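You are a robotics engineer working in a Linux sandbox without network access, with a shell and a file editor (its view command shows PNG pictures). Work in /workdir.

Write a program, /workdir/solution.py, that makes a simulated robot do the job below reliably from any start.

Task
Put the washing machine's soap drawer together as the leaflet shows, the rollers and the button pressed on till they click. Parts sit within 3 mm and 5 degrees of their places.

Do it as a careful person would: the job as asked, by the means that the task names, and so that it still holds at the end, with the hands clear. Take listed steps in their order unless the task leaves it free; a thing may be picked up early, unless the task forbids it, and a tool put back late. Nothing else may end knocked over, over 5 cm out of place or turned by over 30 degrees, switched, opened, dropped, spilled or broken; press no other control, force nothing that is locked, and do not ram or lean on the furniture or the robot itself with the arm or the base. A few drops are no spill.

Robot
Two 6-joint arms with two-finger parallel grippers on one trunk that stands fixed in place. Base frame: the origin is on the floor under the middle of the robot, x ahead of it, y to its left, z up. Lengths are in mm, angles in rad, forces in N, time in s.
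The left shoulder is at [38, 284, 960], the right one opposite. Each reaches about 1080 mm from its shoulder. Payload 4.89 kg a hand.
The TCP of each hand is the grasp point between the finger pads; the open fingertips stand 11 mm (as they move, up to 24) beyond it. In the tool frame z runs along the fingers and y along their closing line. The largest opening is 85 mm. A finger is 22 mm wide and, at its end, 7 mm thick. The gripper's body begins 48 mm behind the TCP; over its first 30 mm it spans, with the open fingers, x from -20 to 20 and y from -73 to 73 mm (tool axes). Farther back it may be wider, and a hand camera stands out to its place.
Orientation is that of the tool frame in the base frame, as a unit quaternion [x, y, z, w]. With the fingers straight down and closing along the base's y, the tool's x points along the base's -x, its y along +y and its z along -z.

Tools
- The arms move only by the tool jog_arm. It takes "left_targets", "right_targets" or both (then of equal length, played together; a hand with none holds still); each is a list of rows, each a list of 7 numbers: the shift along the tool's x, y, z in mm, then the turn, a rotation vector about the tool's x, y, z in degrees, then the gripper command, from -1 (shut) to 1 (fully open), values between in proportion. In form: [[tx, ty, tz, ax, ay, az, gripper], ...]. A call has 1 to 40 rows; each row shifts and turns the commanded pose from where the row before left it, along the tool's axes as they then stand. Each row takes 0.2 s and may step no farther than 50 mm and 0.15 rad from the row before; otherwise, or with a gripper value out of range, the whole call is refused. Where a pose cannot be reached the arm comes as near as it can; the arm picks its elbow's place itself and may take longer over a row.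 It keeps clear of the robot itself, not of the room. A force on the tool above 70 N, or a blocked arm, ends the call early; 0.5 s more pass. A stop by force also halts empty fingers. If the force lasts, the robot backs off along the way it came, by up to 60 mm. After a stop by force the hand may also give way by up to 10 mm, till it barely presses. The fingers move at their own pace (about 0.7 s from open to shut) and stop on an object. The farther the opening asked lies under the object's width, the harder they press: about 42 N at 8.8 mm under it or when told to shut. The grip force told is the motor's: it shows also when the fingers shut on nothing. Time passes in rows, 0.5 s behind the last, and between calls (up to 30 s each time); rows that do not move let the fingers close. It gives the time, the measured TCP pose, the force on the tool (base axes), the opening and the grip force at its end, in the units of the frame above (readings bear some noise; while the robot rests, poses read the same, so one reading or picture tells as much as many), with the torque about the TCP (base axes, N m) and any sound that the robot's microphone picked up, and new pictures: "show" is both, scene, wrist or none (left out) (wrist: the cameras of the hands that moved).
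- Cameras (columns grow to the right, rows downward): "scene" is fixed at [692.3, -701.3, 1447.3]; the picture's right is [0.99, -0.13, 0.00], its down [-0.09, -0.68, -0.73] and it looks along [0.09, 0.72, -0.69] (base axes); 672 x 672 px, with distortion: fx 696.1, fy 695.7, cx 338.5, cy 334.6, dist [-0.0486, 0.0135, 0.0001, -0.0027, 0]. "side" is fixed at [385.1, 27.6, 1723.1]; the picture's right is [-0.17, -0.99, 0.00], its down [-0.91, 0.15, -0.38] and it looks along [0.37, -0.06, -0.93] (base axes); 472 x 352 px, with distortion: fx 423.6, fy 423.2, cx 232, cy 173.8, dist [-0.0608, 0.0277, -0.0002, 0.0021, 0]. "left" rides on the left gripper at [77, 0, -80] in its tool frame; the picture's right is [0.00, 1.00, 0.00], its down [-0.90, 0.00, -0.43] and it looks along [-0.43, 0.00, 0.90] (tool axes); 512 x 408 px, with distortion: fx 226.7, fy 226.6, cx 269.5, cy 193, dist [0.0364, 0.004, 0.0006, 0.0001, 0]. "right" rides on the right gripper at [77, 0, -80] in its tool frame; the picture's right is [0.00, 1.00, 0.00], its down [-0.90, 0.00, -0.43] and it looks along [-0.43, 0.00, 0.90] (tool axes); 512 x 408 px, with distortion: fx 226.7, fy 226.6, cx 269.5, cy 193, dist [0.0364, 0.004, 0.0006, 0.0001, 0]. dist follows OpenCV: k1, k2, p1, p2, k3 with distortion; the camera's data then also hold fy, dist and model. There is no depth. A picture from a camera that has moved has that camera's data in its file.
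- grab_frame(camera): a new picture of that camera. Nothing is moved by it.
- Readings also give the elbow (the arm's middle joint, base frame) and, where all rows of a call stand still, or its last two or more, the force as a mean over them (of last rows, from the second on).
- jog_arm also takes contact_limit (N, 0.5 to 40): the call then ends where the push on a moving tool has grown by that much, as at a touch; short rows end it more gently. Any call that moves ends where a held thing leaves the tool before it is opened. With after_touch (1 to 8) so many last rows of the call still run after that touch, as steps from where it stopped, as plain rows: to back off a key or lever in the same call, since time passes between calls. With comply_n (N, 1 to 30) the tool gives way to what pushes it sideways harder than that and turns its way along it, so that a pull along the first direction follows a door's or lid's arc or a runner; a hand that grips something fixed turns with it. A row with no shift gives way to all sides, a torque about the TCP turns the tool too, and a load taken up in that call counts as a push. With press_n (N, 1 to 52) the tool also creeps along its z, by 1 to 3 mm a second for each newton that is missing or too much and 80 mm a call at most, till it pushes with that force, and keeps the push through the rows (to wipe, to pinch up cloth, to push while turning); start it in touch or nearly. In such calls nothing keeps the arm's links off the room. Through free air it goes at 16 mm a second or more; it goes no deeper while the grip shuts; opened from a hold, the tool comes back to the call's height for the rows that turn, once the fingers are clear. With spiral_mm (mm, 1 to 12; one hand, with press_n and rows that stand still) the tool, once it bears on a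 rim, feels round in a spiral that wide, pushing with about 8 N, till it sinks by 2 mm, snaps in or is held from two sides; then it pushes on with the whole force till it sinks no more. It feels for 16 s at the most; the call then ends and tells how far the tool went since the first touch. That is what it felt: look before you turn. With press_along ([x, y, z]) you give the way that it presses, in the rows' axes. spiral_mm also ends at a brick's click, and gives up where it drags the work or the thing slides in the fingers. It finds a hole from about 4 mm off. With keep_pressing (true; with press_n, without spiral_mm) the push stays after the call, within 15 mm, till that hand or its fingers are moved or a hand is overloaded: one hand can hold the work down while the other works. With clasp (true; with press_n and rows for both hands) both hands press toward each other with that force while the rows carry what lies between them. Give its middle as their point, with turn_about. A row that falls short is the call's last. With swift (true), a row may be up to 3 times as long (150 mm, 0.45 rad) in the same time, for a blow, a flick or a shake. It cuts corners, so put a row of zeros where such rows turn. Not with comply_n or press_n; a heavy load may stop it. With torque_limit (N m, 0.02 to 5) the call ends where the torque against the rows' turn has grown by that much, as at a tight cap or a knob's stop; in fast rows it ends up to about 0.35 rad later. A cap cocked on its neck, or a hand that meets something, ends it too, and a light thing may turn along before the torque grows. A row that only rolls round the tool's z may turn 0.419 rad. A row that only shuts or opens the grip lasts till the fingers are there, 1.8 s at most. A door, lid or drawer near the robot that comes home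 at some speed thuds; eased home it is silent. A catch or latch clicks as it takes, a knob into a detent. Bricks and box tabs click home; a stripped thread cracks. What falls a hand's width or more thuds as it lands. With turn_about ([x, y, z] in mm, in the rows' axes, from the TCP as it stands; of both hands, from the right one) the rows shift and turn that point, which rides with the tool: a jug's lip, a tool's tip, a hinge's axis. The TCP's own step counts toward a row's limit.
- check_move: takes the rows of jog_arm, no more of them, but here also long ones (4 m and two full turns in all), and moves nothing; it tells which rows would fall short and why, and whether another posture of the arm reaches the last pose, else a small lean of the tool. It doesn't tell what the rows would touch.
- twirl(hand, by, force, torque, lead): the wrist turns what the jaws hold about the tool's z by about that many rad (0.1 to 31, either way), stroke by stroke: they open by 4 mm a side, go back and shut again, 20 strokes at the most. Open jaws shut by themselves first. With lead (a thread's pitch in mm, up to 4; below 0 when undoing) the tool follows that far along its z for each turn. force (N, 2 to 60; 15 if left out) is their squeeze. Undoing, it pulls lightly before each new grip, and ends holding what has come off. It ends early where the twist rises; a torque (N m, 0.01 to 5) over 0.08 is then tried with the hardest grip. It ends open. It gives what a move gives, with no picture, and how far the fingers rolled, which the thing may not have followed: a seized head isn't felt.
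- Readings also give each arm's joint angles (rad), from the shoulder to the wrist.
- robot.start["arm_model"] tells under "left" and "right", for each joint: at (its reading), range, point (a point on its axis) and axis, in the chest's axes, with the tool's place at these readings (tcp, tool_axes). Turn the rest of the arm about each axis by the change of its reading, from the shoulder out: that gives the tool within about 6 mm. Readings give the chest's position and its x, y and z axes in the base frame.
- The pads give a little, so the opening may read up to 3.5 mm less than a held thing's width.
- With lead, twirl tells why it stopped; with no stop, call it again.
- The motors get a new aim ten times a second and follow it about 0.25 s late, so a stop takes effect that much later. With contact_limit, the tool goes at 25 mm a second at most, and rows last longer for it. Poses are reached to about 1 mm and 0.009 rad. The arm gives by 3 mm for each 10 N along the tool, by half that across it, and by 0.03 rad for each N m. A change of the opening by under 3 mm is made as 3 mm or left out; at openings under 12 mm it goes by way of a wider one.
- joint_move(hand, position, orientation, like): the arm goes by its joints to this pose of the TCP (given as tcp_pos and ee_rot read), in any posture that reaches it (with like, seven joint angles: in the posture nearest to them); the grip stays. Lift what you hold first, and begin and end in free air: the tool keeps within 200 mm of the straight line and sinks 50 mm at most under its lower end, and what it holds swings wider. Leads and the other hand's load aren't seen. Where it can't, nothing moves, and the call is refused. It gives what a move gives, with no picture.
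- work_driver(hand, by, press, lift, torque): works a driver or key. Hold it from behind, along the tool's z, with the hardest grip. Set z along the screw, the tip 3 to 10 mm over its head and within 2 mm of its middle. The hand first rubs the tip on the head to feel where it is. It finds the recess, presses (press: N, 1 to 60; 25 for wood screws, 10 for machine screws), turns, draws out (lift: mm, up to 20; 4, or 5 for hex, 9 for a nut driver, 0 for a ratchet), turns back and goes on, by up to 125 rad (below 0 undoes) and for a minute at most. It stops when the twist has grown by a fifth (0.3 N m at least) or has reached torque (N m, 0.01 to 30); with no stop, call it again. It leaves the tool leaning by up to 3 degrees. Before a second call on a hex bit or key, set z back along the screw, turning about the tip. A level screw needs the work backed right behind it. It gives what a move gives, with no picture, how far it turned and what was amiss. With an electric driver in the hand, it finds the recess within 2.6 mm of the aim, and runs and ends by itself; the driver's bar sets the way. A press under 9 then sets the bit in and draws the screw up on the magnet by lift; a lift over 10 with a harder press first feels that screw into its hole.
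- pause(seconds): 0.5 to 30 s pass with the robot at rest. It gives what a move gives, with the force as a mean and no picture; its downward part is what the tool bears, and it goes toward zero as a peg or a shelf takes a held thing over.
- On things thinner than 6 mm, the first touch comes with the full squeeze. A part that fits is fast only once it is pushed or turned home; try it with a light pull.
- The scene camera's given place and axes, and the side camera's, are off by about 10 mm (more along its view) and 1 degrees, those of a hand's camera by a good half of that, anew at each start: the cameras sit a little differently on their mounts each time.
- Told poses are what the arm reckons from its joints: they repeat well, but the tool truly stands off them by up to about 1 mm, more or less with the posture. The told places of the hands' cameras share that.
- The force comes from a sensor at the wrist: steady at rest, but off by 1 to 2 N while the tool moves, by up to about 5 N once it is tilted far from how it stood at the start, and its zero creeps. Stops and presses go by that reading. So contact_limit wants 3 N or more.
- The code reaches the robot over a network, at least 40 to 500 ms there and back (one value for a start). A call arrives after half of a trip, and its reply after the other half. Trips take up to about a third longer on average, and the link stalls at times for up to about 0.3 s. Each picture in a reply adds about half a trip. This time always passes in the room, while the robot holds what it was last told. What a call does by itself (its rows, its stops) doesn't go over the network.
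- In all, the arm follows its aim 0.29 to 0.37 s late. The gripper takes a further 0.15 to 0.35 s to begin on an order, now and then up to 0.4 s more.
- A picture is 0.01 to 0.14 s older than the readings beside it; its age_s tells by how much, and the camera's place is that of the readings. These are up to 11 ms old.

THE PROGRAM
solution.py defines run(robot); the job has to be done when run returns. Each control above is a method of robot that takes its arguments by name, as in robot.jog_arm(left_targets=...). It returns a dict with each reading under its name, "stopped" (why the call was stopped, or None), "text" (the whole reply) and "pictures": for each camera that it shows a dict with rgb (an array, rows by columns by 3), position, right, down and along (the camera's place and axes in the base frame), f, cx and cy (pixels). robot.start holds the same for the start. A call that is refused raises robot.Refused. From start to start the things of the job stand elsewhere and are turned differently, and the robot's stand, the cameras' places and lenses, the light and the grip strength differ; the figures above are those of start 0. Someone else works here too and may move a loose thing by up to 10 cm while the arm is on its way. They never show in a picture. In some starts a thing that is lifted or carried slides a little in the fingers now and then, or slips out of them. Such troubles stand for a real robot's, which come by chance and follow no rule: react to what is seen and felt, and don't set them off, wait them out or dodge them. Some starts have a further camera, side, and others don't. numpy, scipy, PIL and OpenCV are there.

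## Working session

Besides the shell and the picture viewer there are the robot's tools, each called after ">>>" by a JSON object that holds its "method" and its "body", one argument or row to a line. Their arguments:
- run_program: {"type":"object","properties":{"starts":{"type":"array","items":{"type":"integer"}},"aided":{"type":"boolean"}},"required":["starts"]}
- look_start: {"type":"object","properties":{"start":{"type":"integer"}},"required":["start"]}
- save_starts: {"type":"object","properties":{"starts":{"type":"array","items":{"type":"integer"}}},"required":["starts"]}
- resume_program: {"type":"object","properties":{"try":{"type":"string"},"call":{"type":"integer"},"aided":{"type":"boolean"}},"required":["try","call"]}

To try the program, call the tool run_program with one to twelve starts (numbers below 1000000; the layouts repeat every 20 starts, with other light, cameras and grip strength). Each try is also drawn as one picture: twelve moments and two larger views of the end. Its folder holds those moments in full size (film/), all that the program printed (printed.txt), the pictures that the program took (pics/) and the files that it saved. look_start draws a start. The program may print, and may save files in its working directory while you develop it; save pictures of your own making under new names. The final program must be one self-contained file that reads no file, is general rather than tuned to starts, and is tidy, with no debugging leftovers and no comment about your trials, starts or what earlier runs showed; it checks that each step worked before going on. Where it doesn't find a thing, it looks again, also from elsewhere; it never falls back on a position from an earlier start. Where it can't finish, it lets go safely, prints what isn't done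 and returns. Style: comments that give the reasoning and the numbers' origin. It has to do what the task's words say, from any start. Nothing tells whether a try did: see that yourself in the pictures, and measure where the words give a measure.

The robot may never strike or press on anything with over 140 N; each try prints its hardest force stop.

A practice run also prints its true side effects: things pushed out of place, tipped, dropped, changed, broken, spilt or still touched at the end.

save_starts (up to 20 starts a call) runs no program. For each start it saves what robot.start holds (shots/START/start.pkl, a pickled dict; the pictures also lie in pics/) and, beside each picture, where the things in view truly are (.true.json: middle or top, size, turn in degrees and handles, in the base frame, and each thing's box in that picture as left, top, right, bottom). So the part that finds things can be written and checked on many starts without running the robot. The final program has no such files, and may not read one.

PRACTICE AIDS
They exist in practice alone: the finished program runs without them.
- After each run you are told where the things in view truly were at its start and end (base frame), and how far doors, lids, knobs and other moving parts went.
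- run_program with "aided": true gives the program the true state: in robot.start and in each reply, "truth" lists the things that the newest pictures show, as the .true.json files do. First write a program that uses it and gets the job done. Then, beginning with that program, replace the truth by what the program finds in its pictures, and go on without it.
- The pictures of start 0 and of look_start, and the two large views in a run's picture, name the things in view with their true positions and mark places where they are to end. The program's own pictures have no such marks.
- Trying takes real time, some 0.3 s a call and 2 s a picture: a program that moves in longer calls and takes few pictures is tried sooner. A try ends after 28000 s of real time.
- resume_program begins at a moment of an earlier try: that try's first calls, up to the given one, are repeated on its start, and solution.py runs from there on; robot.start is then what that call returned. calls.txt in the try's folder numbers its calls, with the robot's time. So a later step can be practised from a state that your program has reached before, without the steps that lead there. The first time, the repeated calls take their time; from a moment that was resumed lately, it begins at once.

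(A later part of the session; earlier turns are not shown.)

```bash
cd /workdir && cat src/a_geom.py src/b_parts.py
```

```text
import collections
import itertools
import math

import cv2
import numpy as np
from scipy.optimize import least_squares
from scipy.spatial import ConvexHull
from scipy.spatial.transform import Rotation

# ---------------------------------------------------------------------------
# Poses are 4 x 4 matrices; lengths are in mm and angles in degrees.
# ---------------------------------------------------------------------------

UP = np.array([0.0, 0.0, 1.0])


def shift(x=0.0, y=0.0, z=0.0):
    pose = np.eye(4)
    pose[:3, 3] = x, y, z
    return pose


def turn(x=0.0, y=0.0, z=0.0):
    """A turn by the rotation vector (x, y, z)."""
    pose = np.eye(4)
    pose[:3, :3] = Rotation.from_rotvec([x, y, z], degrees=True).as_matrix()
    return pose


def inv(pose):
    return np.linalg.inv(pose)


def apply(pose, points):
    return np.asarray(points, float) @ pose[:3, :3].T + pose[:3, 3]


def rotvec(matrix):
    return Rotation.from_matrix(matrix[:3, :3]).as_rotvec(degrees=True)


def yaw_of(pose):
    return math.degrees(math.atan2(pose[1, 0] - pose[0, 1], pose[0, 0] + pose[1, 1]))


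def tilt_of(pose):
    return math.degrees(math.acos(np.clip(pose[2, 2], -1, 1)))


def nudged(pose, step, pivot):
    """The pose turned by step[3:] about the pivot and shifted by step[:3], in outer axes."""
    return shift(*(pivot + step[:3])) @ turn(*step[3:]) @ shift(*-pivot) @ pose


def step_between(start, end, point):
    """The step for nudged() that takes start to end; the pivot is this point of the body."""
    return np.r_[apply(end, point) - apply(start, point), rotvec(end @ inv(start))]


def unit(vectors):
    vectors = np.asarray(vectors, float)
    return vectors / np.maximum(np.linalg.norm(vectors, axis=-1, keepdims=True), 1e-9)


# ---------------------------------------------------------------------------
# Shapes: unions of convex solids, with points sampled along their edges
# ---------------------------------------------------------------------------

def box(xs, ys, zs):
    return np.array(list(itertools.product(xs, ys, zs)), float)


def ring(radius, z, x=0.0, y=0.0, count=32):
    angles = np.arange(count) * 2 * np.pi / count
    return np.c_[x + radius * np.cos(angles), y + radius * np.sin(angles), np.full(count, z)]


def lathe(*profile, x=0.0, y=0.0, count=32):
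    """An upright round solid through these (radius, height) pairs."""
    return np.vstack([ring(radius, z, x, y, count) for radius, z in profile])


def rounded(xs, ys, zs, radius):
    """A box with rounded edges."""
    angles = np.radians(np.arange(-78.75, 90, 22.5))
    ball = apply(turn(z=11.25), lathe(*zip(np.cos(angles), np.sin(angles)), count=16))
    core = box(*[(low + radius, high - radius) for low, high in (xs, ys, zs)])
    return (core[:, None] + ball * radius / ball.max(0)).reshape(-1, 3)


def rectangle(xs, ys, z):
    return np.array([[xs[0], ys[0], z], [xs[1], ys[0], z], [xs[1], ys[1], z], [xs[0], ys[1], z]], float)


def mirrored(*solids, axis=1):
    """The solids together with their mirror images."""
    return list(solids) + [solid * np.where(np.arange(3) == axis, -1, 1) for solid in solids]


def along(start, end, spacing):
    count = max(1, round(np.linalg.norm(end - start) / spacing))
    return start + (np.arange(count)[:, None] + 0.5) / count * (end - start)


class Shape:
    """Convex solids, each given by its corners, and flat marks (holes, labels) as closed outlines."""

    def __init__(self, solids, marks=(), spacing=2.5, sharp_foot=True):
        hulls = [ConvexHull(corners) for corners in solids]
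        self.planes = [np.unique(hull.equations.round(5), axis=0) for hull in hulls]
        self.corners = np.vstack(solids)
        self.middle = (self.corners.min(0) + self.corners.max(0)) / 2
        self.radius = np.linalg.norm(self.corners - self.middle, axis=1).max()
        edges, skin = [], []
        for hull in hulls:
            for facet, neighbours in enumerate(hull.neighbors):
                corners, normal = hull.points[hull.simplices[facet]], hull.equations[facet, :3]
                skin += self._cover(corners, normal, 2 * spacing)
                for opposite, other in enumerate(neighbours):
                    other_normal = hull.equations[other, :3]
                    if other > facet and normal @ other_normal < 0.9999:
                        start, end = np.delete(corners, opposite, 0)
                        edges += [(point, unit(end - start), normal, other_normal)
                                  for point in along(start, end, spacing)]
        # Where solids join there is no edge to see: a real one has air on three sides.
        edges = np.array(edges)
        point, first, second = edges[:, 0], edges[:, 2], edges[:, 3]
        out, across = unit(first + second), unit(first - second)
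        for side in (out, out + 0.3 * across, out - 0.3 * across, across + 0.05 * out, -across + 0.05 * out):
            edges[self.depth(point + 0.3 * side) > -0.001] = np.nan
        edges = list(edges[np.isfinite(edges).all((1, 2)) & (sharp_foot | (edges[:, 0, 2] > 0.1))])
        for outline, normal in marks:
            for start, end in zip(outline, np.roll(outline, -1, 0)):
                edges += [(point, unit(end - start), normal, normal) for point in along(start, end, spacing)]
        self.points, self.tangents, self.first, self.second = np.array(edges, float).transpose(1, 0, 2)
        bend = (self.first * self.second).sum(1)
        self.is_mark = bend > 0.9999
        self.is_smooth = (bend > 0.85) & ~self.is_mark  # facets of a round face show only in outline
        skin = np.array(skin)
        skin = skin[self.depth(skin[:, 0] + 0.3 * skin[:, 1]) < 0]
        self.skin, self.skin_normals = skin[:, 0], skin[:, 1]

    @staticmethod
    def _cover(corners, normal, spacing):
        """Points spread evenly over a triangle (by a low-discrepancy sequence), with its normal."""
        sides = corners[1:] - corners[0]
        count = max(1, round(np.linalg.norm(np.cross(*sides)) / 2 / spacing ** 2))
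        shares = (0.33 + np.arange(count)[:, None] * [0.7549, 0.5698]) % 1
        shares = np.where(shares.sum(1, keepdims=True) > 1, 1 - shares, shares)
        return [(corners[0] + share @ sides, normal) for share in shares]

    def depth(self, points):
        """How deep each point lies in the shape; below zero, about how far off it is."""
        return np.max([-(points @ planes[:, :3].T + planes[:, 3]).max(1) for planes in self.planes], 0)

    def hides(self, eye, points, grow=-0.15):
        """Which lines of sight pass through the shape, made fatter by grow."""
        hidden = np.zeros(len(points), bool)
        for planes in self.planes:
            at_eye = planes[:, :3] @ eye + planes[:, 3] - grow
            slope = (points - eye) @ planes[:, :3].T
            crossing = -at_eye / np.where(np.abs(slope) < 1e-9, 1e-9, slope)
            enters = np.where(slope <= -1e-9, crossing, 0).max(1)
            leaves = np.where(slope > -1e-9, crossing, 1).min(1)
            hidden |= np.maximum(enters, 0) < np.minimum(leaves, 1)
        return hidden

    def edges_seen(self, eye):
        """Indices of the edge points that show from this place in the shape's own frame."""
        sight = unit(eye - self.points)
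        first, second = (sight * self.first).sum(1), (sight * self.second).sum(1)
        facing = np.where(self.is_smooth, first * second < 0, np.maximum(first, second) > 0.03)
        chosen = np.flatnonzero(facing & (np.abs((sight * self.tangents).sum(1)) < 0.97))
        return chosen[~self.hides(eye, self.points[chosen])]

    def skin_seen(self, eye):
        chosen = np.flatnonzero((unit(eye - self.skin) * self.skin_normals).sum(1) > 0.2)
        return self.skin[chosen[~self.hides(eye, self.skin[chosen])]]


# ---------------------------------------------------------------------------
# The kit. Sizes were measured in close pictures from the hand cameras. Each frame has its
# origin in the middle of the foot; once assembled, all have x from the drawer's front to its
# rear, y to the left and z up.
# ---------------------------------------------------------------------------

TABLE = 740.0                               # rough height of the bench; each hand measures it anew
FLOOR = 4.0                                 # thickness of the shell's floor and of the trays
POCKETS = {"blue": -50.0, "pink": 36.0}     # x of the pockets with the coloured labels
PINS = ((93.0, 92.0), (93.0, -92.0))        # the rollers' pins
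POST = (90.0, 0.0)                          # the button's pin

SHELL = Shape(
    [box((-112, -108), (-82, 82), (0, 50)), box((-108, 112), (-78, 78), (0, FLOOR)),
     box((109, 112), (-78, 78), (0, 40)), lathe((8, 0), (8, 36), x=POST[0]),
     lathe((4, 36), (4, 44.5), x=POST[0], count=16)]
    + mirrored(box((-108, 112), (75, 78), (0, 40)), box((-108, 112), (22.8, 25.8), (0, 34)),
               box((82, 104), (78, 102), (17, 22)), lathe((4, 22), (4, 33.3), x=93, y=92, count=16))
    + [box((x + side * 28.8, x + side * 31.8), (-23, 23), (0, 26)) for x in POCKETS.values() for side in (-1, 1)],
    marks=[(rectangle((x - 22, x + 22), (-17, 17), FLOOR + 0.3), UP) for x in POCKETS.values()],
    spacing=4.0, sharp_foot=False)
INSERT = Shape([box((-28, 28), (-22, 22), (0, 3)), lathe((4, 0), (4, 33), (3, 34), count=16)]
               + mirrored(box((-28, 28), (19, 22), (0, 44))) + mirrored(box((25, 28), (-22, 22), (0, 44)), axis=0))
TUBE = Shape([lathe((8, 0), (8, 58), (6, 60))], spacing=2.0)
COVER = Shape([box((-28, 28), (-22, 22), (7, 13)), box((-24.5, 24.5), (-18.5, 18.5), (0, 7))],
              marks=[(ring(9, 13, count=24), UP), (ring(4.5, 13, 17.5, count=12), UP),
                     (ring(4.5, 13, -17.5, count=12), UP)])
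PLATE = Shape([box((-2, 2), (-24, 24), (0, 36)), box((-2, 2), (-11, 11), (0, 56))], spacing=2.0)
HOLDER = Shape(mirrored(box((3, 6), (-15, 15), (0, 14)), axis=0))  # a plate stands in one on its tray
ROLLER = Shape([lathe((8.9, 0), (8.9, 13), (7, 15))], spacing=2.0)
BUTTON = Shape([lathe((11, 0), (11, 14), (9, 16))], spacing=2.0)
PANEL = Shape([rounded((-10.5, 1.5), (-96, 96), (0, 68), 3), box((1, 7), (-86, 86), (50, 53))]
              + mirrored(box((1, 11), (86, 90), (0, 53)), box((7, 11), (78.7, 86), (0, 53))), spacing=4.0)


def tray(x, y):
    """A tray with these half sizes; its rim is 3 mm thick and 12 mm high."""
    return Shape([box((-x, x), (-y, y), (0, FLOOR))] + mirrored(box((-x, x), (y - 3, y), (0, 12)))
                 + mirrored(box((x - 3, x), (-y, y), (0, 12)), axis=0), spacing=20.0)


X, Y = np.eye(3)[:2]
ROUND = 24  # the fold of round things


class Thing:
    """Something on the bench.

    fold: it looks the same after any of so many equal turns about its z.
    pinches: where it can be held, as (point, closing direction, width).
    """
    shape, fold, pinches = None, 1, ()

    def __init__(self, name, colour):
        self.name, self.colour = name, colour
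        self.turns = [turn(z=360 * k / self.fold) for k in range(self.fold)]
        self.pose = None


class Shell(Thing):
    shape, pinches = SHELL, [((-110, 0, 50), X, 4), ((110.5, 50, 40), X, 3)]


class Part(Thing):
    """A part that goes straight down onto its seat, a pose in its host's frame.

    Heights above the seat: at 'entry' its foot is level with the first thing it has to pass, below
    'guided' it is past every rim that it could stand on, and from 'spare' down it may be let go.
    probe, firm: the pushes (N) with which it is tried above 'guided', and driven in below. The
    fingers' friction passes on no more than the latter.
    presses: where the shut fingertips can press on it, as (point, closing direction).
    """
    entry = guided = spare = 0
    probe, firm, presses, clicks = 9, 16, (), False

    def __init__(self, name, colour, host, seat):
        super().__init__(name, colour)
        self.host, self.seat = host, seat
        self.handled = self.fitted = self.clicked = self.done = False

    @property
    def home(self):
        return self.host.pose @ self.seat

    def is_like(self, other):
        return (self.shape, self.colour) == (other.shape, other.colour)

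    def is_in_line(self, pose):
        """Whether in this pose it has entered its seat and needs no more than a push from above."""
        steps = (step_between(self.home @ like, pose, self.shape.middle) for like in self.turns)
        step = min(steps, key=lambda step: abs(step[5]))
        return np.linalg.norm(step[:2]) < 3 and np.linalg.norm(step[3:5]) < 8 and abs(step[5]) < 8 and step[2] < self.guided + 2


class Insert(Part):
    shape, fold, entry, guided, spare, probe, firm = INSERT, 2, 30, 20.5, 10, 20, 27
    pinches = [((0, 0, 38), Y, 44), ((0, 0, 38), X, 56)]
    presses = [((0, 3.5, 34), Y), ((3.5, 0, 34), X)]  # one fingertip on the pin in its middle


class Tube(Part):
    shape, fold, entry, guided, spare = TUBE, ROUND, 38, 24, 15
    pinches, presses = [((0, 0, 54), Y, 16)], [((0, 0, 60), Y)]


class Cover(Part):
    shape, fold, entry, guided, spare = COVER, 2, 29, 5.5, 5
    pinches = [((0, 0, 10), Y, 44), ((0, 0, 10), X, 56)]
    presses = [((21, 0, 13), X), ((21, 0, 13), Y)]  # beside the tube


class Plate(Part):
    """Held across its tab, it faces the hand's camera and can't cock in its slot."""
    shape, fold, entry, guided, spare = PLATE, 2, 36, 14, 10
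    pinches, presses = [((0, 0, 52), Y, 22)], [((0, 0, 56), Y)]


class Roller(Part):
    shape, fold, entry, guided, clicks = ROLLER, ROUND, 12, 8, True
    pinches, presses = [((0, 0, 10), Y, 18)], [((0, 0, 15), Y)]


class Button(Part):
    shape, fold, entry, guided, clicks = BUTTON, ROUND, 9, 5.5, True
    pinches, presses = [((0, 0, 10), Y, 22)], [((0, 0, 16), Y)]


class Panel(Part):
    shape, entry, guided, spare = PANEL, 50, 45, 10
    pinches, presses = [((-4.5, 0, 62), X, 12)], [((-4.5, 0, 68), Y), ((-4.5, 0, 68), X)]


def leaflet_order(shell):
    """The parts in the order of the leaflet's steps."""
    inserts = [Insert(colour + " insert", colour, shell, shift(POCKETS[colour], 0, FLOOR)) for colour in ("pink", "blue")]
    return (inserts
            + [Tube("tube in the " + insert.name, "white", insert, shift(z=6)) for insert in inserts]
            + [Cover(insert.colour + " cover", insert.colour, insert, shift(z=38)) for insert in inserts]
            + [Plate("comb", "grey", shell, shift(-18, -50.4, FLOOR)), Plate("flap", "blue", shell, shift(32, 50.4, FLOOR))]
            + [Roller(side + " roller", "black", shell, shift(*pin, 22)) for side, pin in zip(("left", "right"), PINS)]
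            + [Button("button", "orange", shell, shift(*POST, 36)), Panel("panel", "white", shell, shift(x=-114.3))])
```

```bash
cd /workdir && cat src/c_vision.py src/d_search.py
```

```text
# ---------------------------------------------------------------------------
# Seeing
# ---------------------------------------------------------------------------

def tip_of(width):
    """How far the fingertips stand beyond the TCP: they swing on 57 mm links, 11 (open) to 24."""
    return 24 - 57 + math.sqrt(57 ** 2 - (width / 2 - 6.3) ** 2)


def hand_solids(width):
    """The gripper at this opening, in the tool frame: tapered pads, knuckles and body."""
    inner, tip = width / 2, tip_of(width)
    pad = np.vstack([box((-11, 11), (inner, inner + 7), (tip,)), box((-11, 11), (inner, inner + 15), (tip - 38,))])
    knuckle = np.vstack([box((-14, 14), (inner, inner + 22), (tip - 38,)),
                         box((-20, 20), (0.3 * inner + 4, 0.6 * inner + 48), (-62,))])
    return mirrored(pad, knuckle) + [box((-20, 20), (-0.3 * inner - 61, 0.3 * inner + 61), (-140, -55))]


HAND_SHAPES = {}


def hand_shape(width):
    width = round(width)
    if width not in HAND_SHAPES:
        HAND_SHAPES[width] = Shape(hand_solids(width), spacing=3.0)
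    return HAND_SHAPES[width]


class View:
    """A picture from a hand's camera. The hand's mount corrects the camera's told place."""

    def __init__(self, picture, hand, tool, width):
        self.rgb = picture["rgb"].astype(np.float32)
        self.focal = np.array([picture["f"], picture.get("fy", picture["f"])])
        self.centre = np.array([picture["cx"], picture["cy"]])
        self.dist = picture.get("dist", np.zeros(5))
        self.told = shift(*picture["position"])
        axes = np.c_[picture["right"], picture["down"], picture["along"]]
        self.told[:3, :3] = Rotation.from_matrix(axes).as_matrix()
        self.hand, self.tool, self.width = hand, tool, width
        self.in_the_way = [(hand_shape(width), tool, 1.5)]  # (shape, pose, margin): the gripper and its load

    @property
    def camera(self):
        return self.told @ self.hand.mount

    def project(self, points):
        local = apply(inv(self.camera), points)
        x, y = np.moveaxis(local[..., :2] / np.maximum(local[..., 2:], 1.0), -1, 0)
        k1, k2, p1, p2 = self.dist[:4]
        r2 = np.minimum(x * x + y * y, 9.0)
        scale = 1 + k1 * r2 + k2 * r2 * r2
        return np.stack([x * scale + 2 * p1 * x * y + p2 * (r2 + 2 * x * x),
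                         y * scale + 2 * p2 * x * y + p1 * (r2 + 2 * y * y)], -1) * self.focal + self.centre

    def sample(self, pixels, image=None):
        pixels = np.clip(pixels, -9, 9999).astype(np.float32)
        return cv2.remap(self.rgb if image is None else image, pixels[..., 0], pixels[..., 1],
                         cv2.INTER_LINEAR, borderMode=cv2.BORDER_REPLICATE)

    def shows(self, points, others=()):
        """Which points lie in the picture, behind neither the gripper nor one of the (shape, pose)."""
        pixels = self.project(points)
        seen = ((pixels > 4) & (pixels < np.array(self.rgb.shape[1::-1]) - 5)).all(1)
        eye = self.camera[:3, 3]
        for shape, pose, grow in self.in_the_way + [(*other, -0.15) for other in others]:
            into = inv(pose)
            seen[seen] = ~shape.hides(apply(into, eye), apply(into, points[seen]), grow)
        return seen


def measure_edges(shape, pose, view, reach, others=()):
    """Looks across each visible edge point, reach pixels either way, for the step in colour.

    Returns the points, the directions across them in the picture, how far off each step lies
    and its height.
    """
    eye = apply(inv(pose), view.camera[:3, 3])
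    chosen = shape.edges_seen(eye)
    chosen = chosen[view.shows(apply(pose, shape.points[chosen]), others)]
    if not len(chosen):
        return np.zeros((0, 3)), np.zeros((0, 2)), np.zeros(0), np.zeros(0)
    local, tangents = shape.points[chosen], shape.tangents[chosen]
    points = apply(pose, local)
    pixels = view.project(points)
    lengthwise = unit(view.project(apply(pose, local + 0.1 * tangents)) - pixels)
    across = lengthwise[:, ::-1] * [1, -1]

    # The light comes from above, so an upward face is brighter than the wall or gap beside it.
    # That tells apart the two sides of a thin wall, which lie only a few pixels from each other.
    first, second, up = shape.first[chosen], shape.second[chosen], pose[2, :3]
    swap = (second @ up > first @ up)[:, None]
    upper, lower = np.where(swap, second, first), np.where(swap, first, second)
    inward = upper * (upper * lower).sum(1, keepdims=True) - lower
    bright_side = np.sign(((view.project(apply(pose, local + 0.1 * inward)) - pixels) * across).sum(1))
    over_wall = (unit(eye - local) * lower).sum(1) > 0.1
    over_self = shape.hides(eye, local + 60 * unit(local - eye) - 0.6 * unit(inward))
    bright_side *= (upper @ up > 0.9) & ~shape.is_mark[chosen] & ~shape.is_smooth[chosen] & (over_wall | over_self)

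    offsets = np.arange(-reach - 1.5, reach + 1.6, 0.5)
    line = pixels[:, None] + offsets[:, None] * across[:, None]
    profile = sum(view.sample(line + k * lengthwise[:, None]) for k in (-1, 0, 1)) / 3
    slope = (profile[:, 4:] - profile[:, :-4] + 2 * (profile[:, 3:-1] - profile[:, 1:-3])) / 4
    offsets = offsets[2:-2]
    height = np.linalg.norm(slope, axis=2)
    height[slope.sum(2) * bright_side[:, None] < 0] = 0
    before, middle, after = height[:, :-2], height[:, 1:-1], height[:, 2:]
    merit = np.where((middle >= before) & (middle > after), np.sqrt(middle), 0) / (1 + (offsets[1:-1] / reach) ** 2)
    rows, best = np.arange(len(merit)), merit.argmax(1)
    before, middle, after = before[rows, best], middle[rows, best], after[rows, best]
    fraction = 0.5 * (after - before) / np.maximum(2 * middle - before - after, 1e-6)
    return points, across, offsets[1:-1][best] + 0.5 * np.clip(fraction, -1, 1), middle * (merit[rows, best] > 0)


class Fit:
    """A pose fitted to edges.

    sigma gives how far the pose may stray from the guess: in mm along, then in degrees about,
    the given axes. quality is the share of the visible edge points that were found in place.
    """

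    def __init__(self, shape, guess, views, sigma, reaches=(5, 3, 2), others=(), axes=np.eye(3)):
        spin = np.kron(np.eye(2), axes)
        stiffness = spin @ np.diag(1 / np.square(sigma)) @ spin.T
        self.pose, self.quality, self.count = guess, 0.0, 0
        for reach in np.repeat(reaches, 2):
            pivot = apply(self.pose, shape.middle)
            slopes, misses, heights = [], [], []
            for view in views:
                points, across, miss, height = measure_edges(shape, self.pose, view, reach, others)
                moves = np.stack([view.project(points + 0.1 * axis) - view.project(points) for axis in np.eye(3)], 1)
                per_mm = (moves * across[:, None]).sum(2) / 0.1
                slopes.append(np.c_[per_mm, np.radians(np.cross(points - pivot, per_mm))])
                misses.append(miss)
                heights.append(height)
            slopes, misses, heights = np.vstack(slopes), np.concatenate(misses), np.concatenate(heights)
            if len(misses) < 10:
                self.quality, self.count = 0.0, 0
                return
            strayed = step_between(guess, self.pose, shape.middle)
            step = np.zeros(6)
            for _ in range(4):
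                # Neighbouring points err alike, so each counts as if it were a pixel off.
                left = misses - slopes @ step
                weights = np.clip((heights - 2) / 12, 0, 1) / (1 + (left / (0.25 * reach)) ** 2)
                step = np.linalg.solve(slopes.T @ (slopes * weights[:, None]) + stiffness,
                                       slopes.T @ (weights * misses) - stiffness @ strayed)
            self.pose = nudged(self.pose, step, pivot)
            self.count = len(misses)
            self.quality = float(np.mean((np.abs(misses - slopes @ step) < 0.9) & (heights > 5)))


def ramp(values, low, high):
    return np.clip((values - low) / (high - low), 0, 1)


def closeness(shape, pose, view):
    """From 0 to 1, how near the shape's edges lie to steps in colour. It is steadier than a fit's quality."""
    _, _, misses, heights = measure_edges(shape, pose, view, 3)
    return float(np.mean(np.exp(-(misses / 1.6) ** 2) * ramp(heights, 3, 9))) if len(misses) else 0.0


def colour_share(rgb, colour):
    """From 0 to 1, how well pixels suit a colour. The bands are wide, as light and cameras vary."""
    hsv = cv2.cvtColor(rgb.reshape(-1, 1, 3) / np.float32(255), cv2.COLOR_RGB2HSV).reshape(rgb.shape)
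    hue, saturation, value = np.moveaxis(hsv, -1, 0)

    def near(middle, width):
        return ramp(np.abs((hue - middle + 180) % 360 - 180), width + 10, width)

    if colour == "blue":
        return near(212, 18) * ramp(saturation, 0.18, 0.32)
    if colour == "pink":
        return near(332, 22) * ramp(saturation, 0.06, 0.16)
    if colour == "orange":
        return near(30, 18) * ramp(saturation, 0.35, 0.6) * ramp(value, 0.2, 0.4)
    if colour == "green":
        return near(135, 30) * ramp(saturation, 0.1, 0.22)
    if colour == "black":
        return ramp(value, 0.62, 0.42) * ramp(saturation * value, 0.14, 0.08)
    if colour == "grey":
        return ramp(saturation, 0.32, 0.2) * ramp(value, 0.1, 0.2) * ramp(value, 0.95, 0.8)
    return ramp(saturation * value, 0.22, 0.13) * ramp(saturation, 0.4, 0.28) * ramp(value, 0.25, 0.45)


DIRECTIONS = 8


def evidence(views, colour, xs, ys, z):
    """The views laid onto the plane at height z: a map for each edge direction, and one of colour.

    Only what really lies at that height falls on the same spot from every viewpoint.
    """
    grid = np.stack(np.broadcast_arrays(xs[None, :], ys[:, None], z), -1)
    total = np.zeros((DIRECTIONS + 1, *grid.shape[:2]), np.float32)
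    seen_by = np.full(grid.shape[:2], 0.2, np.float32)
    for view in views:
        coarse = grid[::3, ::3]
        seen = view.shows(coarse.reshape(-1, 3)).reshape(coarse.shape[:2]).astype(np.float32)
        if not seen.any():
            continue
        seen = cv2.resize(seen, grid.shape[1::-1])
        flat = view.sample(view.project(grid), cv2.GaussianBlur(view.rgb, (0, 0), 0.6))
        dx, dy = cv2.Sobel(flat, -1, 1, 0) / 4, cv2.Sobel(flat, -1, 0, 1) / 4
        xx, yy, xy = (dx * dx).sum(2), (dy * dy).sum(2), (dx * dy).sum(2)
        strength = ramp(np.sqrt(xx + yy), 8, 45) / (xx + yy + 1e-6)
        for k in range(DIRECTIONS):
            double = 2 * np.pi * k / DIRECTIONS
            agreement = np.maximum((yy - xx) * math.cos(double) - 2 * xy * math.sin(double), 0)
            total[k] += seen * cv2.GaussianBlur(strength * agreement ** 2 / (xx + yy + 1e-6), (3, 3), 0.6)
        total[-1] += seen * colour_share(flat, colour)
        seen_by += seen
    return total / seen_by


def candidates(shape, colour, rest, yaws, views, area, count, taken=()):
    """The best matches of the shape's outline from above, lying as in rest, within (x0, x1, y0, y1).

    The ground that the (shape, pose) in taken stand on is left out.
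    """
    cell = 1.5 if shape.radius < 60 else 2.5
    into = inv(rest)
    eye = apply(into, apply(rest, shape.middle) + 600 * UP)
    chosen = shape.edges_seen(eye)
    chosen = chosen[np.abs(shape.tangents[chosen] @ rest[2, :3]) < 0.3]
    chosen = chosen[::max(1, len(chosen) // 90)]
    edges, tangents = apply(rest, shape.points[chosen]), shape.tangents[chosen] @ rest[:3, :3].T
    skin = apply(rest, shape.skin_seen(eye))
    skin = skin[::max(1, len(skin) // 20)]
    # The colour should stop at the outline, so it counts against a match a little way outside.
    corners, outward = apply(rest, shape.corners), ring(1, 0, count=16)
    outside = corners[(corners @ outward.T).argmax(0)] + 9 * outward
    outside[:, 2] = corners[:, 2].max()
    points = np.vstack([edges, skin, outside])
    weights = np.concatenate([np.full(len(group), share / len(group))
                              for group, share in ((edges, 0.65), (skin, 0.35), (outside, -0.35))])

    margin = int(np.hypot(*points[:, :2].T).max() / cell) + 2
    xs = np.arange(area[0] - margin * cell, area[1] + (margin + 1) * cell, cell)
    ys = np.arange(area[2] - margin * cell, area[3] + (margin + 1) * cell, cell)
    top = points[:, 2].max()
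    levels, level = np.unique(top - 4 * np.round((top - points[:, 2]) / 4), return_inverse=True)
    maps = [evidence(views, colour, xs, ys, z) for z in levels]
    rows, columns = len(ys) - 2 * margin, len(xs) - 2 * margin
    best, best_yaw = np.zeros((rows, columns), np.float32), np.zeros((rows, columns))
    for yaw in yaws:
        cells = np.round(apply(turn(z=yaw), points)[:, :2] / cell).astype(int) + margin
        angles = np.arctan2(tangents[:, 1], tangents[:, 0]) + math.radians(yaw)
        channels = np.r_[np.round(angles / np.pi * DIRECTIONS).astype(int) % DIRECTIONS, np.full(len(points) - len(edges), -1)]
        score = np.zeros_like(best)
        for (column, row), k, channel, weight in zip(cells, level, channels, weights):
            score += np.float32(weight) * maps[k][channel, row:row + rows, column:column + columns]
        best_yaw[score > best] = yaw
        best = np.maximum(best, score)
    for other, pose in taken:
        outline = (apply(pose, other.corners)[:, :2] - [xs[margin], ys[margin]]) / cell
        outline = cv2.convexHull(outline.round().astype(np.int32))
        cv2.polylines(cv2.fillConvexPoly(best, outline, 0), [outline], True, 0, int(14 / cell))
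    found = []
    for _ in range(count):
        row, column = np.unravel_index(best.argmax(), best.shape)
        if best[row, column] < 0.15:
            break
        found.append(shift(xs[column + margin], ys[row + margin]) @ turn(z=best_yaw[row, column]) @ rest)
        cv2.circle(best, (int(column), int(row)), int(12 / cell), 0, -1)
    return found


def find_trays(views, area, table):
    """(shape, pose) of the big green rectangles."""
    xs, ys = np.arange(area[0] - 60, area[1] + 60, 2.0), np.arange(area[2] - 60, area[3] + 60, 2.0)
    green = (evidence(views, "green", xs, ys, table + 10)[-1] > 0.25).astype(np.uint8)
    green = cv2.morphologyEx(cv2.medianBlur(green, 3), cv2.MORPH_CLOSE, np.ones((5, 5)))
    trays = []
    for outline in cv2.findContours(green, cv2.RETR_EXTERNAL, cv2.CHAIN_APPROX_NONE)[0]:
        middle, size, angle = cv2.minAreaRect((outline[:, 0] * 2 + [xs[0], ys[0]]).astype(np.float32))
        if min(size) > 150:
            trays.append((tray(size[0] / 2 + 1, size[1] / 2 + 1), shift(*middle, table) @ turn(z=angle)))
    return trays


def colour_match(shape, colour, pose, views, others=()):
    """How well the shape's visible faces have the colour."""
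    shares = []
    for view in views:
        points = apply(pose, shape.skin_seen(apply(inv(pose), view.camera[:3, 3])))
        points = points[view.shows(points, others)]
        if len(points):
            shares.append(colour_share(view.sample(view.project(points)[None]), colour)[0])
    return float(np.concatenate(shares).mean()) if shares else 0.0


def surround_match(shape, colour, pose, views):
    """How much of the ground just outside the shape's outline has the colour too."""
    shares = [np.zeros(1)]
    for view in views:
        outline = cv2.convexHull(view.project(apply(pose, shape.corners)).round().astype(np.int32))
        band = cv2.polylines(np.zeros(view.rgb.shape[:2], np.uint8), [outline], True, 1, 13)
        cv2.polylines(cv2.fillConvexPoly(band, outline, 0), [outline], True, 0, 5)
        if band.any():
            shares.append(colour_share(view.rgb[band > 0], colour))
    return float(np.concatenate(shares).mean())


def solve_mount(hand, sightings):
    """Sets the hand's camera mount from (view, shell pose in that camera's frame) pairs.

    The shell stands still and level, so the right mount is the one under which all sightings
    agree. Returns the shell's pose and by how much (mm) each sighting is left in disagreement.
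    """
    view, local = sightings[-1]
    rough = view.camera @ local

    def unpack(x):
        return shift(*x[:3]) @ turn(*x[3:6]), shift(*x[6:9]) @ turn(z=x[9])

    def disagreements(x):
        mount, shell = unpack(x)
        return np.array([step_between(shell, view.told @ mount @ local, SHELL.middle) for view, local in sightings])

    def residuals(x):
        # A sighting is good to about 0.3 mm and 0.1 degrees; a mount is off by some mm and under a degree.
        return np.r_[(disagreements(x) / [0.3, 0.3, 0.3, 0.1, 0.1, 0.05]).ravel(), x[:6] / [6, 6, 10, 0.7, 0.7, 0.7]]

    start = np.r_[hand.mount[:3, 3], rotvec(hand.mount), rough[:3, 3], yaw_of(rough)]
    solution = least_squares(residuals, start, loss="soft_l1").x
    hand.mount, shell = unpack(solution)
    return shell, np.linalg.norm(disagreements(solution)[:, :3], axis=1)
```

```bash
cd /workdir && cat src/e_hand.py src/f_bench.py
```

```text
# ---------------------------------------------------------------------------
# Moving
# ---------------------------------------------------------------------------

DOWN = turn(y=180)      # fingers straight down, closing along y, the camera on the robot's side
OPEN = 85.0
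SPEED = 220.0           # mm/s through free air; a row allows 250
CAMERA = np.array([77.0, 0.0, -80.0])  # in the tool frame
LONGEST_STRETCH = 0.98  # share of the straight arm's length; it leaves the elbow bent by 0.4 rad
WIDEST_ROLL = 165.0     # the last joint's range is 175 degrees either way


class Trouble(Exception):
    """A step did not work out."""


def lean_of(tool):
    """The rotation vector that leans fingers from straight down to where they point."""
    axis = np.cross(-UP, tool[:3, 2])
    return unit(axis) * math.degrees(math.atan2(np.linalg.norm(axis), -tool[2, 2]))


def heading_of(tool):
    return yaw_of(turn(*-lean_of(tool)) @ tool @ DOWN)


def posed(position, yaw=0.0, lean=(0.0, 0.0, 0.0)):
    return shift(*position) @ turn(*lean) @ turn(z=yaw) @ DOWN


class Hand:
    """One arm with its gripper and camera."""

    def __init__(self, robot, name):
        self.robot, self.name = robot, name
        self.side = 1 if name == "left" else -1
        model = robot.start["arm_model"][name]
        points, level_axis = np.array(model["point"]), np.array(model["axis"][1])
        self.base = points[0] + robot.start["chest position"]
        self.offset = abs((points[5] - points[0]) @ level_axis)
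        self.upper, self.fore = (np.linalg.norm(np.cross(points[b] - points[a], level_axis)) for a, b in ((1, 3), (3, 4)))
        self.wrist_link = np.linalg.norm(np.cross(points[6] - points[5], model["axis"][6]))
        self.length = abs((model["tcp"] - points[5]) @ model["axis"][6])
        self.mount = np.eye(4)
        self.table = TABLE
        self.clicks = 0         # how many were heard while this hand moved
        self.read(robot.start)
        self.aim = self.tool  # the commanded pose, from which each call's rows count
        self.opening = min(self.width, OPEN)

    def read(self, reply):
        self.tool = shift(*reply[self.name + "_tcp_pos"])
        self.tool[:3, :3] = Rotation.from_quat(reply[self.name + "_ee_rot"]).as_matrix()
        self.width = reply[self.name + "_grip_width"]
        self.force = np.array(reply.get(self.name + "_mean force", reply[self.name + "_force"]))
        self.reply = reply
        return reply

    def posture(self, tool):
        """For this tool pose: how stretched the arm is, the last joint's roll, and the arm's joints."""
        wrist = apply(tool, [0, 0, -self.length])
        x, y = (wrist - self.base)[:2]
        heading = math.atan2(y, x) + self.side * math.asin(min(1.0, self.offset / math.hypot(x, y)))
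        ahead = np.array([math.cos(heading), math.sin(heading), 0.0])
        sideways = np.cross(UP, ahead)
        link = unit(np.cross(tool[:3, 2], sideways))
        inner_wrist = wrist - self.wrist_link * link
        forearm_end = inner_wrist + self.side * self.offset * sideways
        span = np.linalg.norm(forearm_end - self.base)
        line = (forearm_end - self.base) / span
        part = (span ** 2 + self.upper ** 2 - self.fore ** 2) / (2 * span)
        elbow = self.base + part * line + math.sqrt(max(self.upper ** 2 - part ** 2, 0)) * np.cross(line, sideways)
        roll = math.degrees(math.atan2(-tool[:3, 1] @ link, -tool[:3, 0] @ link))
        return span / (self.upper + self.fore), roll, [elbow, forearm_end, inner_wrist, wrist, apply(tool, [0, 0, -70])]

    def reaches(self, tool):
        stretch, roll, _ = self.posture(tool)
        return stretch <= LONGEST_STRETCH and abs(roll) <= WIDEST_ROLL

    def within_reach(self, tool):
        """The pose, drawn level toward the shoulder as far as need be."""
        inward = unit((self.base - tool[:3, 3]) * [1, 1, 0])
        while self.posture(tool)[0] > LONGEST_STRETCH and np.linalg.norm((tool[:3, 3] - self.base)[:2]) > 400:
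            tool = shift(*4 * inward) @ tool
        return tool

    def coordinates(self, tool):
        """Position, yaw (counted the way that the last joint has to turn) and the lean in the yawed axes.

        Between two poses with the same lean in these terms, what the hand holds stays upright.
        """
        yaw = heading_of(tool)
        yaw += 360 * round((self.posture(tool)[1] - 20 * self.side - yaw) / 360)
        return np.r_[tool[:3, 3], yaw, lean_of(turn(z=-yaw) @ tool)]

    def steps(self, start, goal, speed=SPEED):
        """The way from start to goal as one pose for each row. A row lasts 0.2 s and turns 8.6 degrees at most."""
        start = self.coordinates(start)
        way = self.coordinates(goal) - start
        count = math.ceil(max(np.linalg.norm(way[:3]) / (0.2 * speed), (abs(way[3]) + np.linalg.norm(way[4:])) / 8.0, 1))
        return [shift(*at[:3]) @ turn(z=at[3]) @ turn(*at[4:]) @ DOWN
                for at in (start + way * k / count for k in range(1, count + 1))]

    def rows(self, poses, speed):
        way = [self.aim]
        for goal in poses:
            way += self.steps(way[-1], goal, speed)
        return [self.row(inv(last) @ pose) for last, pose in zip(way, way[1:])]

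    def row(self, step=np.eye(4)):
        return [*step[:3, 3].tolist(), *rotvec(step).tolist(), 2 * self.opening / OPEN - 1]

    def jog(self, rows, **options):
        """Plays the rows, 40 to a call. Returns whether a touch that was felt for ended them."""
        for first in range(0, len(rows), 40):
            batch, last_call = rows[first:first + 40], first + 40 >= len(rows)
            settings = {key: value for key, value in options.items() if last_call or key != "show"}
            try:
                reply = self.read(self.robot.jog_arm(**{self.name + "_targets": batch}, **settings))
            except self.robot.Refused as refusal:
                raise Trouble("the %s hand's move was refused: %s" % (self.name, refusal)) from None
            note(*(["stopped", reply["stopped"], self.tool, self.width, [l for l in reply["text"].split("\n") if "heard" in l]] if reply["stopped"] and "contact_limit" not in options else []))
            self.clicks += "snap" in reply["text"] or "click" in reply["text"]
            for row in batch:
                self.aim = self.aim @ shift(*row[:3]) @ turn(*row[3:6])
            # Under load the arm gives by about half a millimetre for each newton.
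            astray = np.linalg.norm(self.tool[:3, 3] - self.aim[:3, 3]) > 8 + np.linalg.norm(self.force)
            if reply["stopped"] or astray:
                self.aim = self.tool
                if not (reply["stopped"] and "contact_limit" in options):
                    raise Trouble("the %s hand did not get there: %s" % (self.name, reply["stopped"] or "it fell short"))
                return True
        return False

    def move(self, *poses, speed=SPEED, rest=0, **options):
        return self.jog(self.rows(poses, speed) + [self.row()] * rest, **options)

    def grip(self, opening):
        self.opening = float(np.clip(opening, 0, OPEN))
        self.jog([self.row()] * 2)

    def rise(self, height, speed=80.0):
        self.move(self.within_reach(shift(z=height) @ self.aim), speed=speed)

    def push(self, idle, limit, done):
        """Pushes straight down, about 5 N more at each step, till done() or till the force passes the limit.

        idle is the force reading in free air. The hand gives way to what pushes it sideways, except
        for a small share of the push, which keeps a tall part from leaning over.
        """
        for _ in range(60):
            force = self.force - idle
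            note("   push", self.tool, force, self.clicks, self.width)
            if done() or force[2] > limit:
                return
            aside = unit(force[:2]) * max(np.linalg.norm(force[:2]) - 0.12 * force[2], 0)
            self.move(shift(*0.1 * aside, -2.5) @ self.aim, speed=15, rest=1)

    def relax(self):
        """Takes the load off the arm without moving the tool."""
        self.move(self.tool, speed=30)

    def look(self, *poses, **options):
        """Goes through the poses, comes to rest and takes a picture."""
        self.move(*poses, rest=1, show="wrist", **options)
        pictures = self.reply.get("pictures") or {}
        if self.name not in pictures:
            pictures = self.robot.grab_frame(camera=self.name)["pictures"]
        # The joints' play scatters the tool round the commanded pose, so a running mean tells where that is.
        self.aim = nudged(self.aim, 0.35 * step_between(self.aim, self.tool, np.zeros(3)), self.aim[:3, 3])
        return View(pictures[self.name], self, self.tool, self.width)

    def viewing(self, point, tool, height, slant=10.0):
        """A pose turned like tool, with the TCP at that height, whose camera sees the point.

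        slant is the line of sight's angle from the fingers; from about 28 degrees on they hide things.
        """
        sight = tool[:3, :3] @ [-math.sin(math.radians(slant)), 0, math.cos(math.radians(slant))]
        offset = tool[:3, :3] @ CAMERA
        pose = tool.copy()
        pose[:3, 3] = point + sight * (height + offset[2] - point[2]) / sight[2] - offset
        return self.within_reach(pose)

    def route(self, goal, height):
        """The way to the goal: straight up to the height, across within reach, and straight down."""
        up, over = (self.within_reach(shift(z=max(height - pose[2, 3], 0)) @ pose) for pose in (self.aim, goal))
        across = [self.within_reach(pose) for pose in self.steps(up, over, 0.95 * SPEED)]
        return [up] * bool(up[2, 3] > self.aim[2, 3] + 3) + across[:-1] + [over] * bool(over[2, 3] > goal[2, 3] + 3) + [goal]


# ---------------------------------------------------------------------------
# Where things are
# ---------------------------------------------------------------------------

BENCH = (540.0, 1020.0, -520.0, 640.0)  # the part of the bench that the arms can work on: x0, x1, y0, y1
CLEAR = 88.0  # height of the way across it: the tallest thing, the panel on its tray, is 72 high


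def around(pose, reach):
    x, y = pose[:2, 3]
    return x - reach, x + reach, y - reach, y + reach


def labels_match(pose, views):
    """How well the pockets' floors show their colours, which tells the shell's front from its rear."""
    shares = []
    for view in views:
        for colour, x in POCKETS.items():
            points = apply(pose, box(x + np.linspace(-18, 18, 5), np.linspace(-13, 13, 4), (FLOOR + 1,)))
            points = points[view.shows(points, [(SHELL, pose)])]
            if len(points):
                shares.append(colour_share(view.sample(view.project(points)[None]), colour)[0])
    return float(np.concatenate(shares).mean()) if shares else 0.0


class Bench:
    """The two hands and what they know about the things before them."""

    def __init__(self, robot):
        self.hands = [Hand(robot, "left"), Hand(robot, "right")]
        self.shell = Shell("shell", "white")
        self.trays, self.holders = [], []
        self.snags = []  # (where a thing stood, shape, pose): unseen things that the fingertips met beside it
        self.parts = leaflet_order(self.shell)
        self.sweeps = 0

    def solids(self, *but):
        """(shape, pose) of all that has been found."""
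        return [(thing.shape, thing.pose) for thing in [self.shell] + self.parts
                if thing.pose is not None and thing not in but]

    def obstacles(self, thing):
        """(shape, pose) of all that a hand has to keep clear of when it handles the thing."""
        snags = [snag for place, *snag in self.snags if np.linalg.norm(place - thing.pose[:3, 3]) < 3]
        return self.solids(thing) + self.trays + self.holders + snags

    def set_pose(self, thing, pose):
        """Notes a thing's pose; what is fitted in it goes along."""
        for part in self.parts:
            if part.fitted and part.host is thing:
                self.set_pose(part, pose @ inv(thing.pose) @ part.pose)
        thing.pose = pose

    def park(self, hand):
        """Out of the other arm's way, and off the bench."""
        rest = posed((520, 470 * hand.side, 1000))
        if np.abs(hand.aim - rest).max() > 5:
            hand.move(*hand.route(rest, 900))

    def nearest_hand(self, point):
        return min(self.hands, key=lambda hand: np.linalg.norm(point - hand.base))

    def use(self, hand):
        for other in self.hands:
            if other is not hand:
                self.park(other)

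    def travel(self, hand, goal, hang=35.0):
        """The way to the goal, with what hangs so far below the TCP passing over everything."""
        return hand.route(goal, hand.table + CLEAR + hang)

    def sweep(self, hand):
        """Pictures of the hand's half of the bench from five places, other ones each time."""
        self.use(hand)
        hand.opening = OPEN
        ys = (450, 400, 270, 140, 80) if hand.side > 0 else (-380, -340, -230, -110, -50)
        inward = (0, 70, -50)[self.sweeps // 2 % 3] * hand.side
        self.sweeps += 1
        return [hand.look(*hand.route(hand.within_reach(posed((x, y - inward, 980))), 900))
                for x, y in zip((640, 860, 760, 640, 850), ys)]

    def look_round(self, hand, point, height=210.0, slant=4.0):
        """Three poses from which the hand sees the point from different sides."""
        return [hand.viewing(point, posed(point, yaw * hand.side, (0, -10, 0)), hand.table + height, slant)
                for yaw in (-55, 0, 55)]

    def fit_shell(self, guess, views, sigma, reaches=(5, 3, 2)):
        contents = [(part.shape, guess @ inv(self.shell.pose) @ part.pose) for part in self.parts if part.fitted]
        return Fit(SHELL, guess, views, sigma, reaches, contents)

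    def sight_shell(self, view):
        """The shell's fit in one picture, wherever it stands and even if the camera's mount is unknown, or None."""
        sigma = (15, 15, 15, 1.5, 1.5, 5)
        fits = [self.fit_shell(guess @ turn(z=flip), [view], sigma)
                for guess in candidates(SHELL, "white", shift(z=TABLE), range(0, 360, 3), [view], BENCH, 2)
                for flip in (0, 180)]
        if not fits:
            return None
        # The long walls match almost as well when shifted along themselves.
        best = max(fits, key=lambda fit: fit.quality + 0.3 * labels_match(fit.pose, [view]))
        best = max((self.fit_shell(best.pose @ shift(x=x), [view], sigma) for x in (-12, 0, 12)),
                   key=lambda fit: fit.quality)
        return best if best.quality > 0.55 and best.count > 200 and labels_match(best.pose, [view]) > 0.4 else None

    def calibrate(self, hand, views):
        """Finds the shell in the pictures, then sees it from all round to learn the camera's mount.

        Returns whether the sightings agree; they don't if the shell was moved meanwhile.
        """
        sighted = [(fit.quality * fit.count, fit.pose, view) for view in views for fit in [self.sight_shell(view)] if fit]
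        sightings, misses = [], np.zeros(0)
        if sighted:
            _, self.shell.pose, view = max(sighted, key=lambda entry: entry[0])
            sightings.append((view, inv(view.camera) @ self.shell.pose))
        if self.shell.pose is None:
            return False
        # Rolling the hand shows the mount's errors across the fingers, leaning it those along them.
        for yaw, lean in ((0, (0, -22, 0)), (0, (20, 0, 0)), (0, (-20, 0, 0)), (0, (0, 14, 0)),
                          (65, (0, -10, 0)), (120, (0, -10, 0)), (-65, (0, -10, 0)), (-120, (0, -10, 0))):
            middle = apply(self.shell.pose, SHELL.middle)
            view = hand.look(hand.viewing(middle, posed(middle, yaw * hand.side, lean), 910, slant=6))
            fit = self.fit_shell(self.shell.pose, [view], (10, 10, 10, 1.5, 1.5, 2), (10, 6, 3, 2))
            if fit.quality < 0.6:
                fit = self.sight_shell(view)
            if fit:
                sightings.append((view, inv(view.camera) @ fit.pose))
                self.shell.pose, misses = solve_mount(hand, sightings)
        note("calib", hand.name, misses, self.shell.pose, hand.mount)
        if np.sum(misses < 1.5) < 7 or misses.max() > 4:
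            hand.mount = np.eye(4)
            return False
        hand.table = self.shell.pose[2, 3]
        return True

    def survey(self):
        views = []
        for hand in self.hands:
            for _ in range(4):
                sweep = self.sweep(hand)
                if self.calibrate(hand, sweep):
                    break
            else:
                raise Trouble("the shell was not found")
            views += sweep
        self.find_loose(views)
        self.holders = [(HOLDER, part.pose) for part in self.parts if part.shape is PLATE and part.pose is not None]

    def refit_shell(self, views):
        """Refines the shell's pose, level on the bench. Returns whether it is still about where it was."""
        guess = shift(*self.shell.pose[:2, 3], views[0].hand.table) @ turn(z=yaw_of(self.shell.pose))
        fit = self.fit_shell(guess, views, (3, 3, 0.2, 0.05, 0.05, 1.5))
        if fit.quality < 0.75:
            wider = self.fit_shell(guess, views, (8, 8, 0.2, 0.05, 0.05, 4), (14, 8, 5, 3, 2))
            fit = wider if wider.quality > fit.quality + 0.05 else fit
        note("shell", fit.quality, fit.count, step_between(self.shell.pose, fit.pose, SHELL.middle))
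        if fit.quality > 0.6:
            self.set_pose(self.shell, fit.pose)
        return fit.quality > 0.6

    def find_shell(self, hand):
        """Looks for a shell that has been moved."""
        for height in (220, 280):
            views = []
            for pose in self.look_round(hand, apply(self.shell.pose, SHELL.middle), height):
                views.append(hand.look(*hand.route(pose, hand.table + 200)))
            fits = [fit for fit in map(self.sight_shell, views) if fit]
            note("find shell", [(f.quality, f.count, f.pose) for f in fits])
            if fits:
                self.set_pose(self.shell, max(fits, key=lambda fit: fit.quality).pose)
                if self.refit_shell(views):
                    return
        raise Trouble("the shell was not found")

    def fit(self, thing, guess, views, slack=4.0):
        """The thing's fit near the guess, with a merit that also counts its colour.

        It is taken to stand level, unless a tilt (it may rest on a tray's rim) fits clearly better.
        """
        middle = apply(guess, thing.shape.middle)
        others = [(shape, pose) for shape, pose in self.solids(thing)
                  if np.linalg.norm(apply(pose, shape.middle) - middle) < shape.radius + thing.shape.radius + 60]
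        outline = apply(guess, thing.shape.points[::7])
        views = sorted(views, key=lambda view: np.linalg.norm(view.camera[:3, 3] - middle)
                       / (view.shows(outline, others).mean() + 0.01))[:5]
        angle = min(8.0, math.degrees(slack / thing.shape.radius))
        fit = Fit(thing.shape, guess, views, (slack, slack, 3, 0.05, 0.05, angle), (5, 3, 2), others)
        if isinstance(thing, Part) and fit.quality > 0.2:
            tilted = Fit(thing.shape, fit.pose, views, (3, 3, 3, 8, 8, 4), (4, 3, 2), others)
            if tilted.quality > fit.quality + 0.04 and np.linalg.norm(rotvec(tilted.pose @ inv(fit.pose))[:2]) > 3:
                fit = tilted
        fit.colour = colour_match(thing.shape, thing.colour, fit.pose, views, others)
        fit.merit = (fit.quality * min(1.0, fit.colour / 0.55) * min(1.0, fit.count / 30)
                     * (1 - 0.5 * surround_match(thing.shape, thing.colour, fit.pose, views)))
        return fit

    def overlaps(self, thing, pose):
        """Whether the thing would take up the room of another."""
        inside = apply(pose, thing.shape.skin - 1.4 * thing.shape.skin_normals)
        return any(np.mean(shape.depth(apply(inv(other), inside)) > 0) > 0.04 for shape, other in self.solids(thing))

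    def search(self, part, views, area):
        """All fits of the part standing upright in the area, the best first."""
        rest = shift(z=views[0].hand.table + FLOOR / 2)
        big = part.shape.radius > 60
        yaws = np.arange(0, 360 / part.fold, 2 if big else 6) if part.fold < ROUND else [0]
        # Only a part that has been in a hand can have fallen into the shell.
        taken = self.solids(part, self.shell) if part.handled else self.solids(part)
        guesses = candidates(part.shape, part.colour, rest, yaws, views, area, 2 if big else 8, taken)
        if part.fold == 1:
            guesses += [guess @ turn(z=180) for guess in guesses]
        if part.handled:
            guesses += [shift(z=z) @ part.home @ turn(*tilt) for z in range(0, part.entry + 4, 6)
                        for tilt in ((0, 0), (10, 0), (-10, 0), (0, 10), (0, -10))]
        fits = [self.fit(part, guess, views) for guess in guesses]
        return sorted((fit for fit in fits if not self.overlaps(part, fit.pose)), key=lambda fit: -fit.merit)

    def find_loose(self, views):
        """Finds the trays and all parts that are still to be fitted."""
        self.trays = find_trays(views, BENCH, self.shell.pose[2, 3])
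        loose = [part for part in self.parts if not part.fitted]
        for part in loose:
            part.pose = None
        # Big and brightly coloured parts first: their holes and walls could pass for the small plain ones.
        for part in sorted(loose, key=lambda part: (part.colour in ("grey", "black") or part.shape is TUBE,
                                                    -len(part.shape.skin))):
            fits = self.search(part, views, BENCH)
            note("find", part.name, [(f.merit, f.quality, f.colour, f.count, f.pose) for f in fits[:2]])
            if fits and fits[0].merit > 0.35:
                part.pose = fits[0].pose

    def look_for(self, part, near):
        """Looks for a loose part round the place where it was last, then all over the bench."""
        part.pose = None
        if near is not None:
            hand = self.nearest_hand(near[:3, 3])
            self.use(hand)
            hand.opening = OPEN
            views = [hand.look(*self.travel(hand, pose)) for pose in self.look_round(hand, near[:3, 3])]
            fits = self.search(part, views, around(near, 130))
            note("look for", part.name, [(f.merit, f.quality, f.colour, f.count, f.pose) for f in fits[:2]])
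            if fits and fits[0].merit > 0.5:
                part.pose = fits[0].pose
                return
        self.find_loose([view for hand in self.hands for view in self.sweep(hand)])
        if part.pose is None:
            raise Trouble("it was not found")
```

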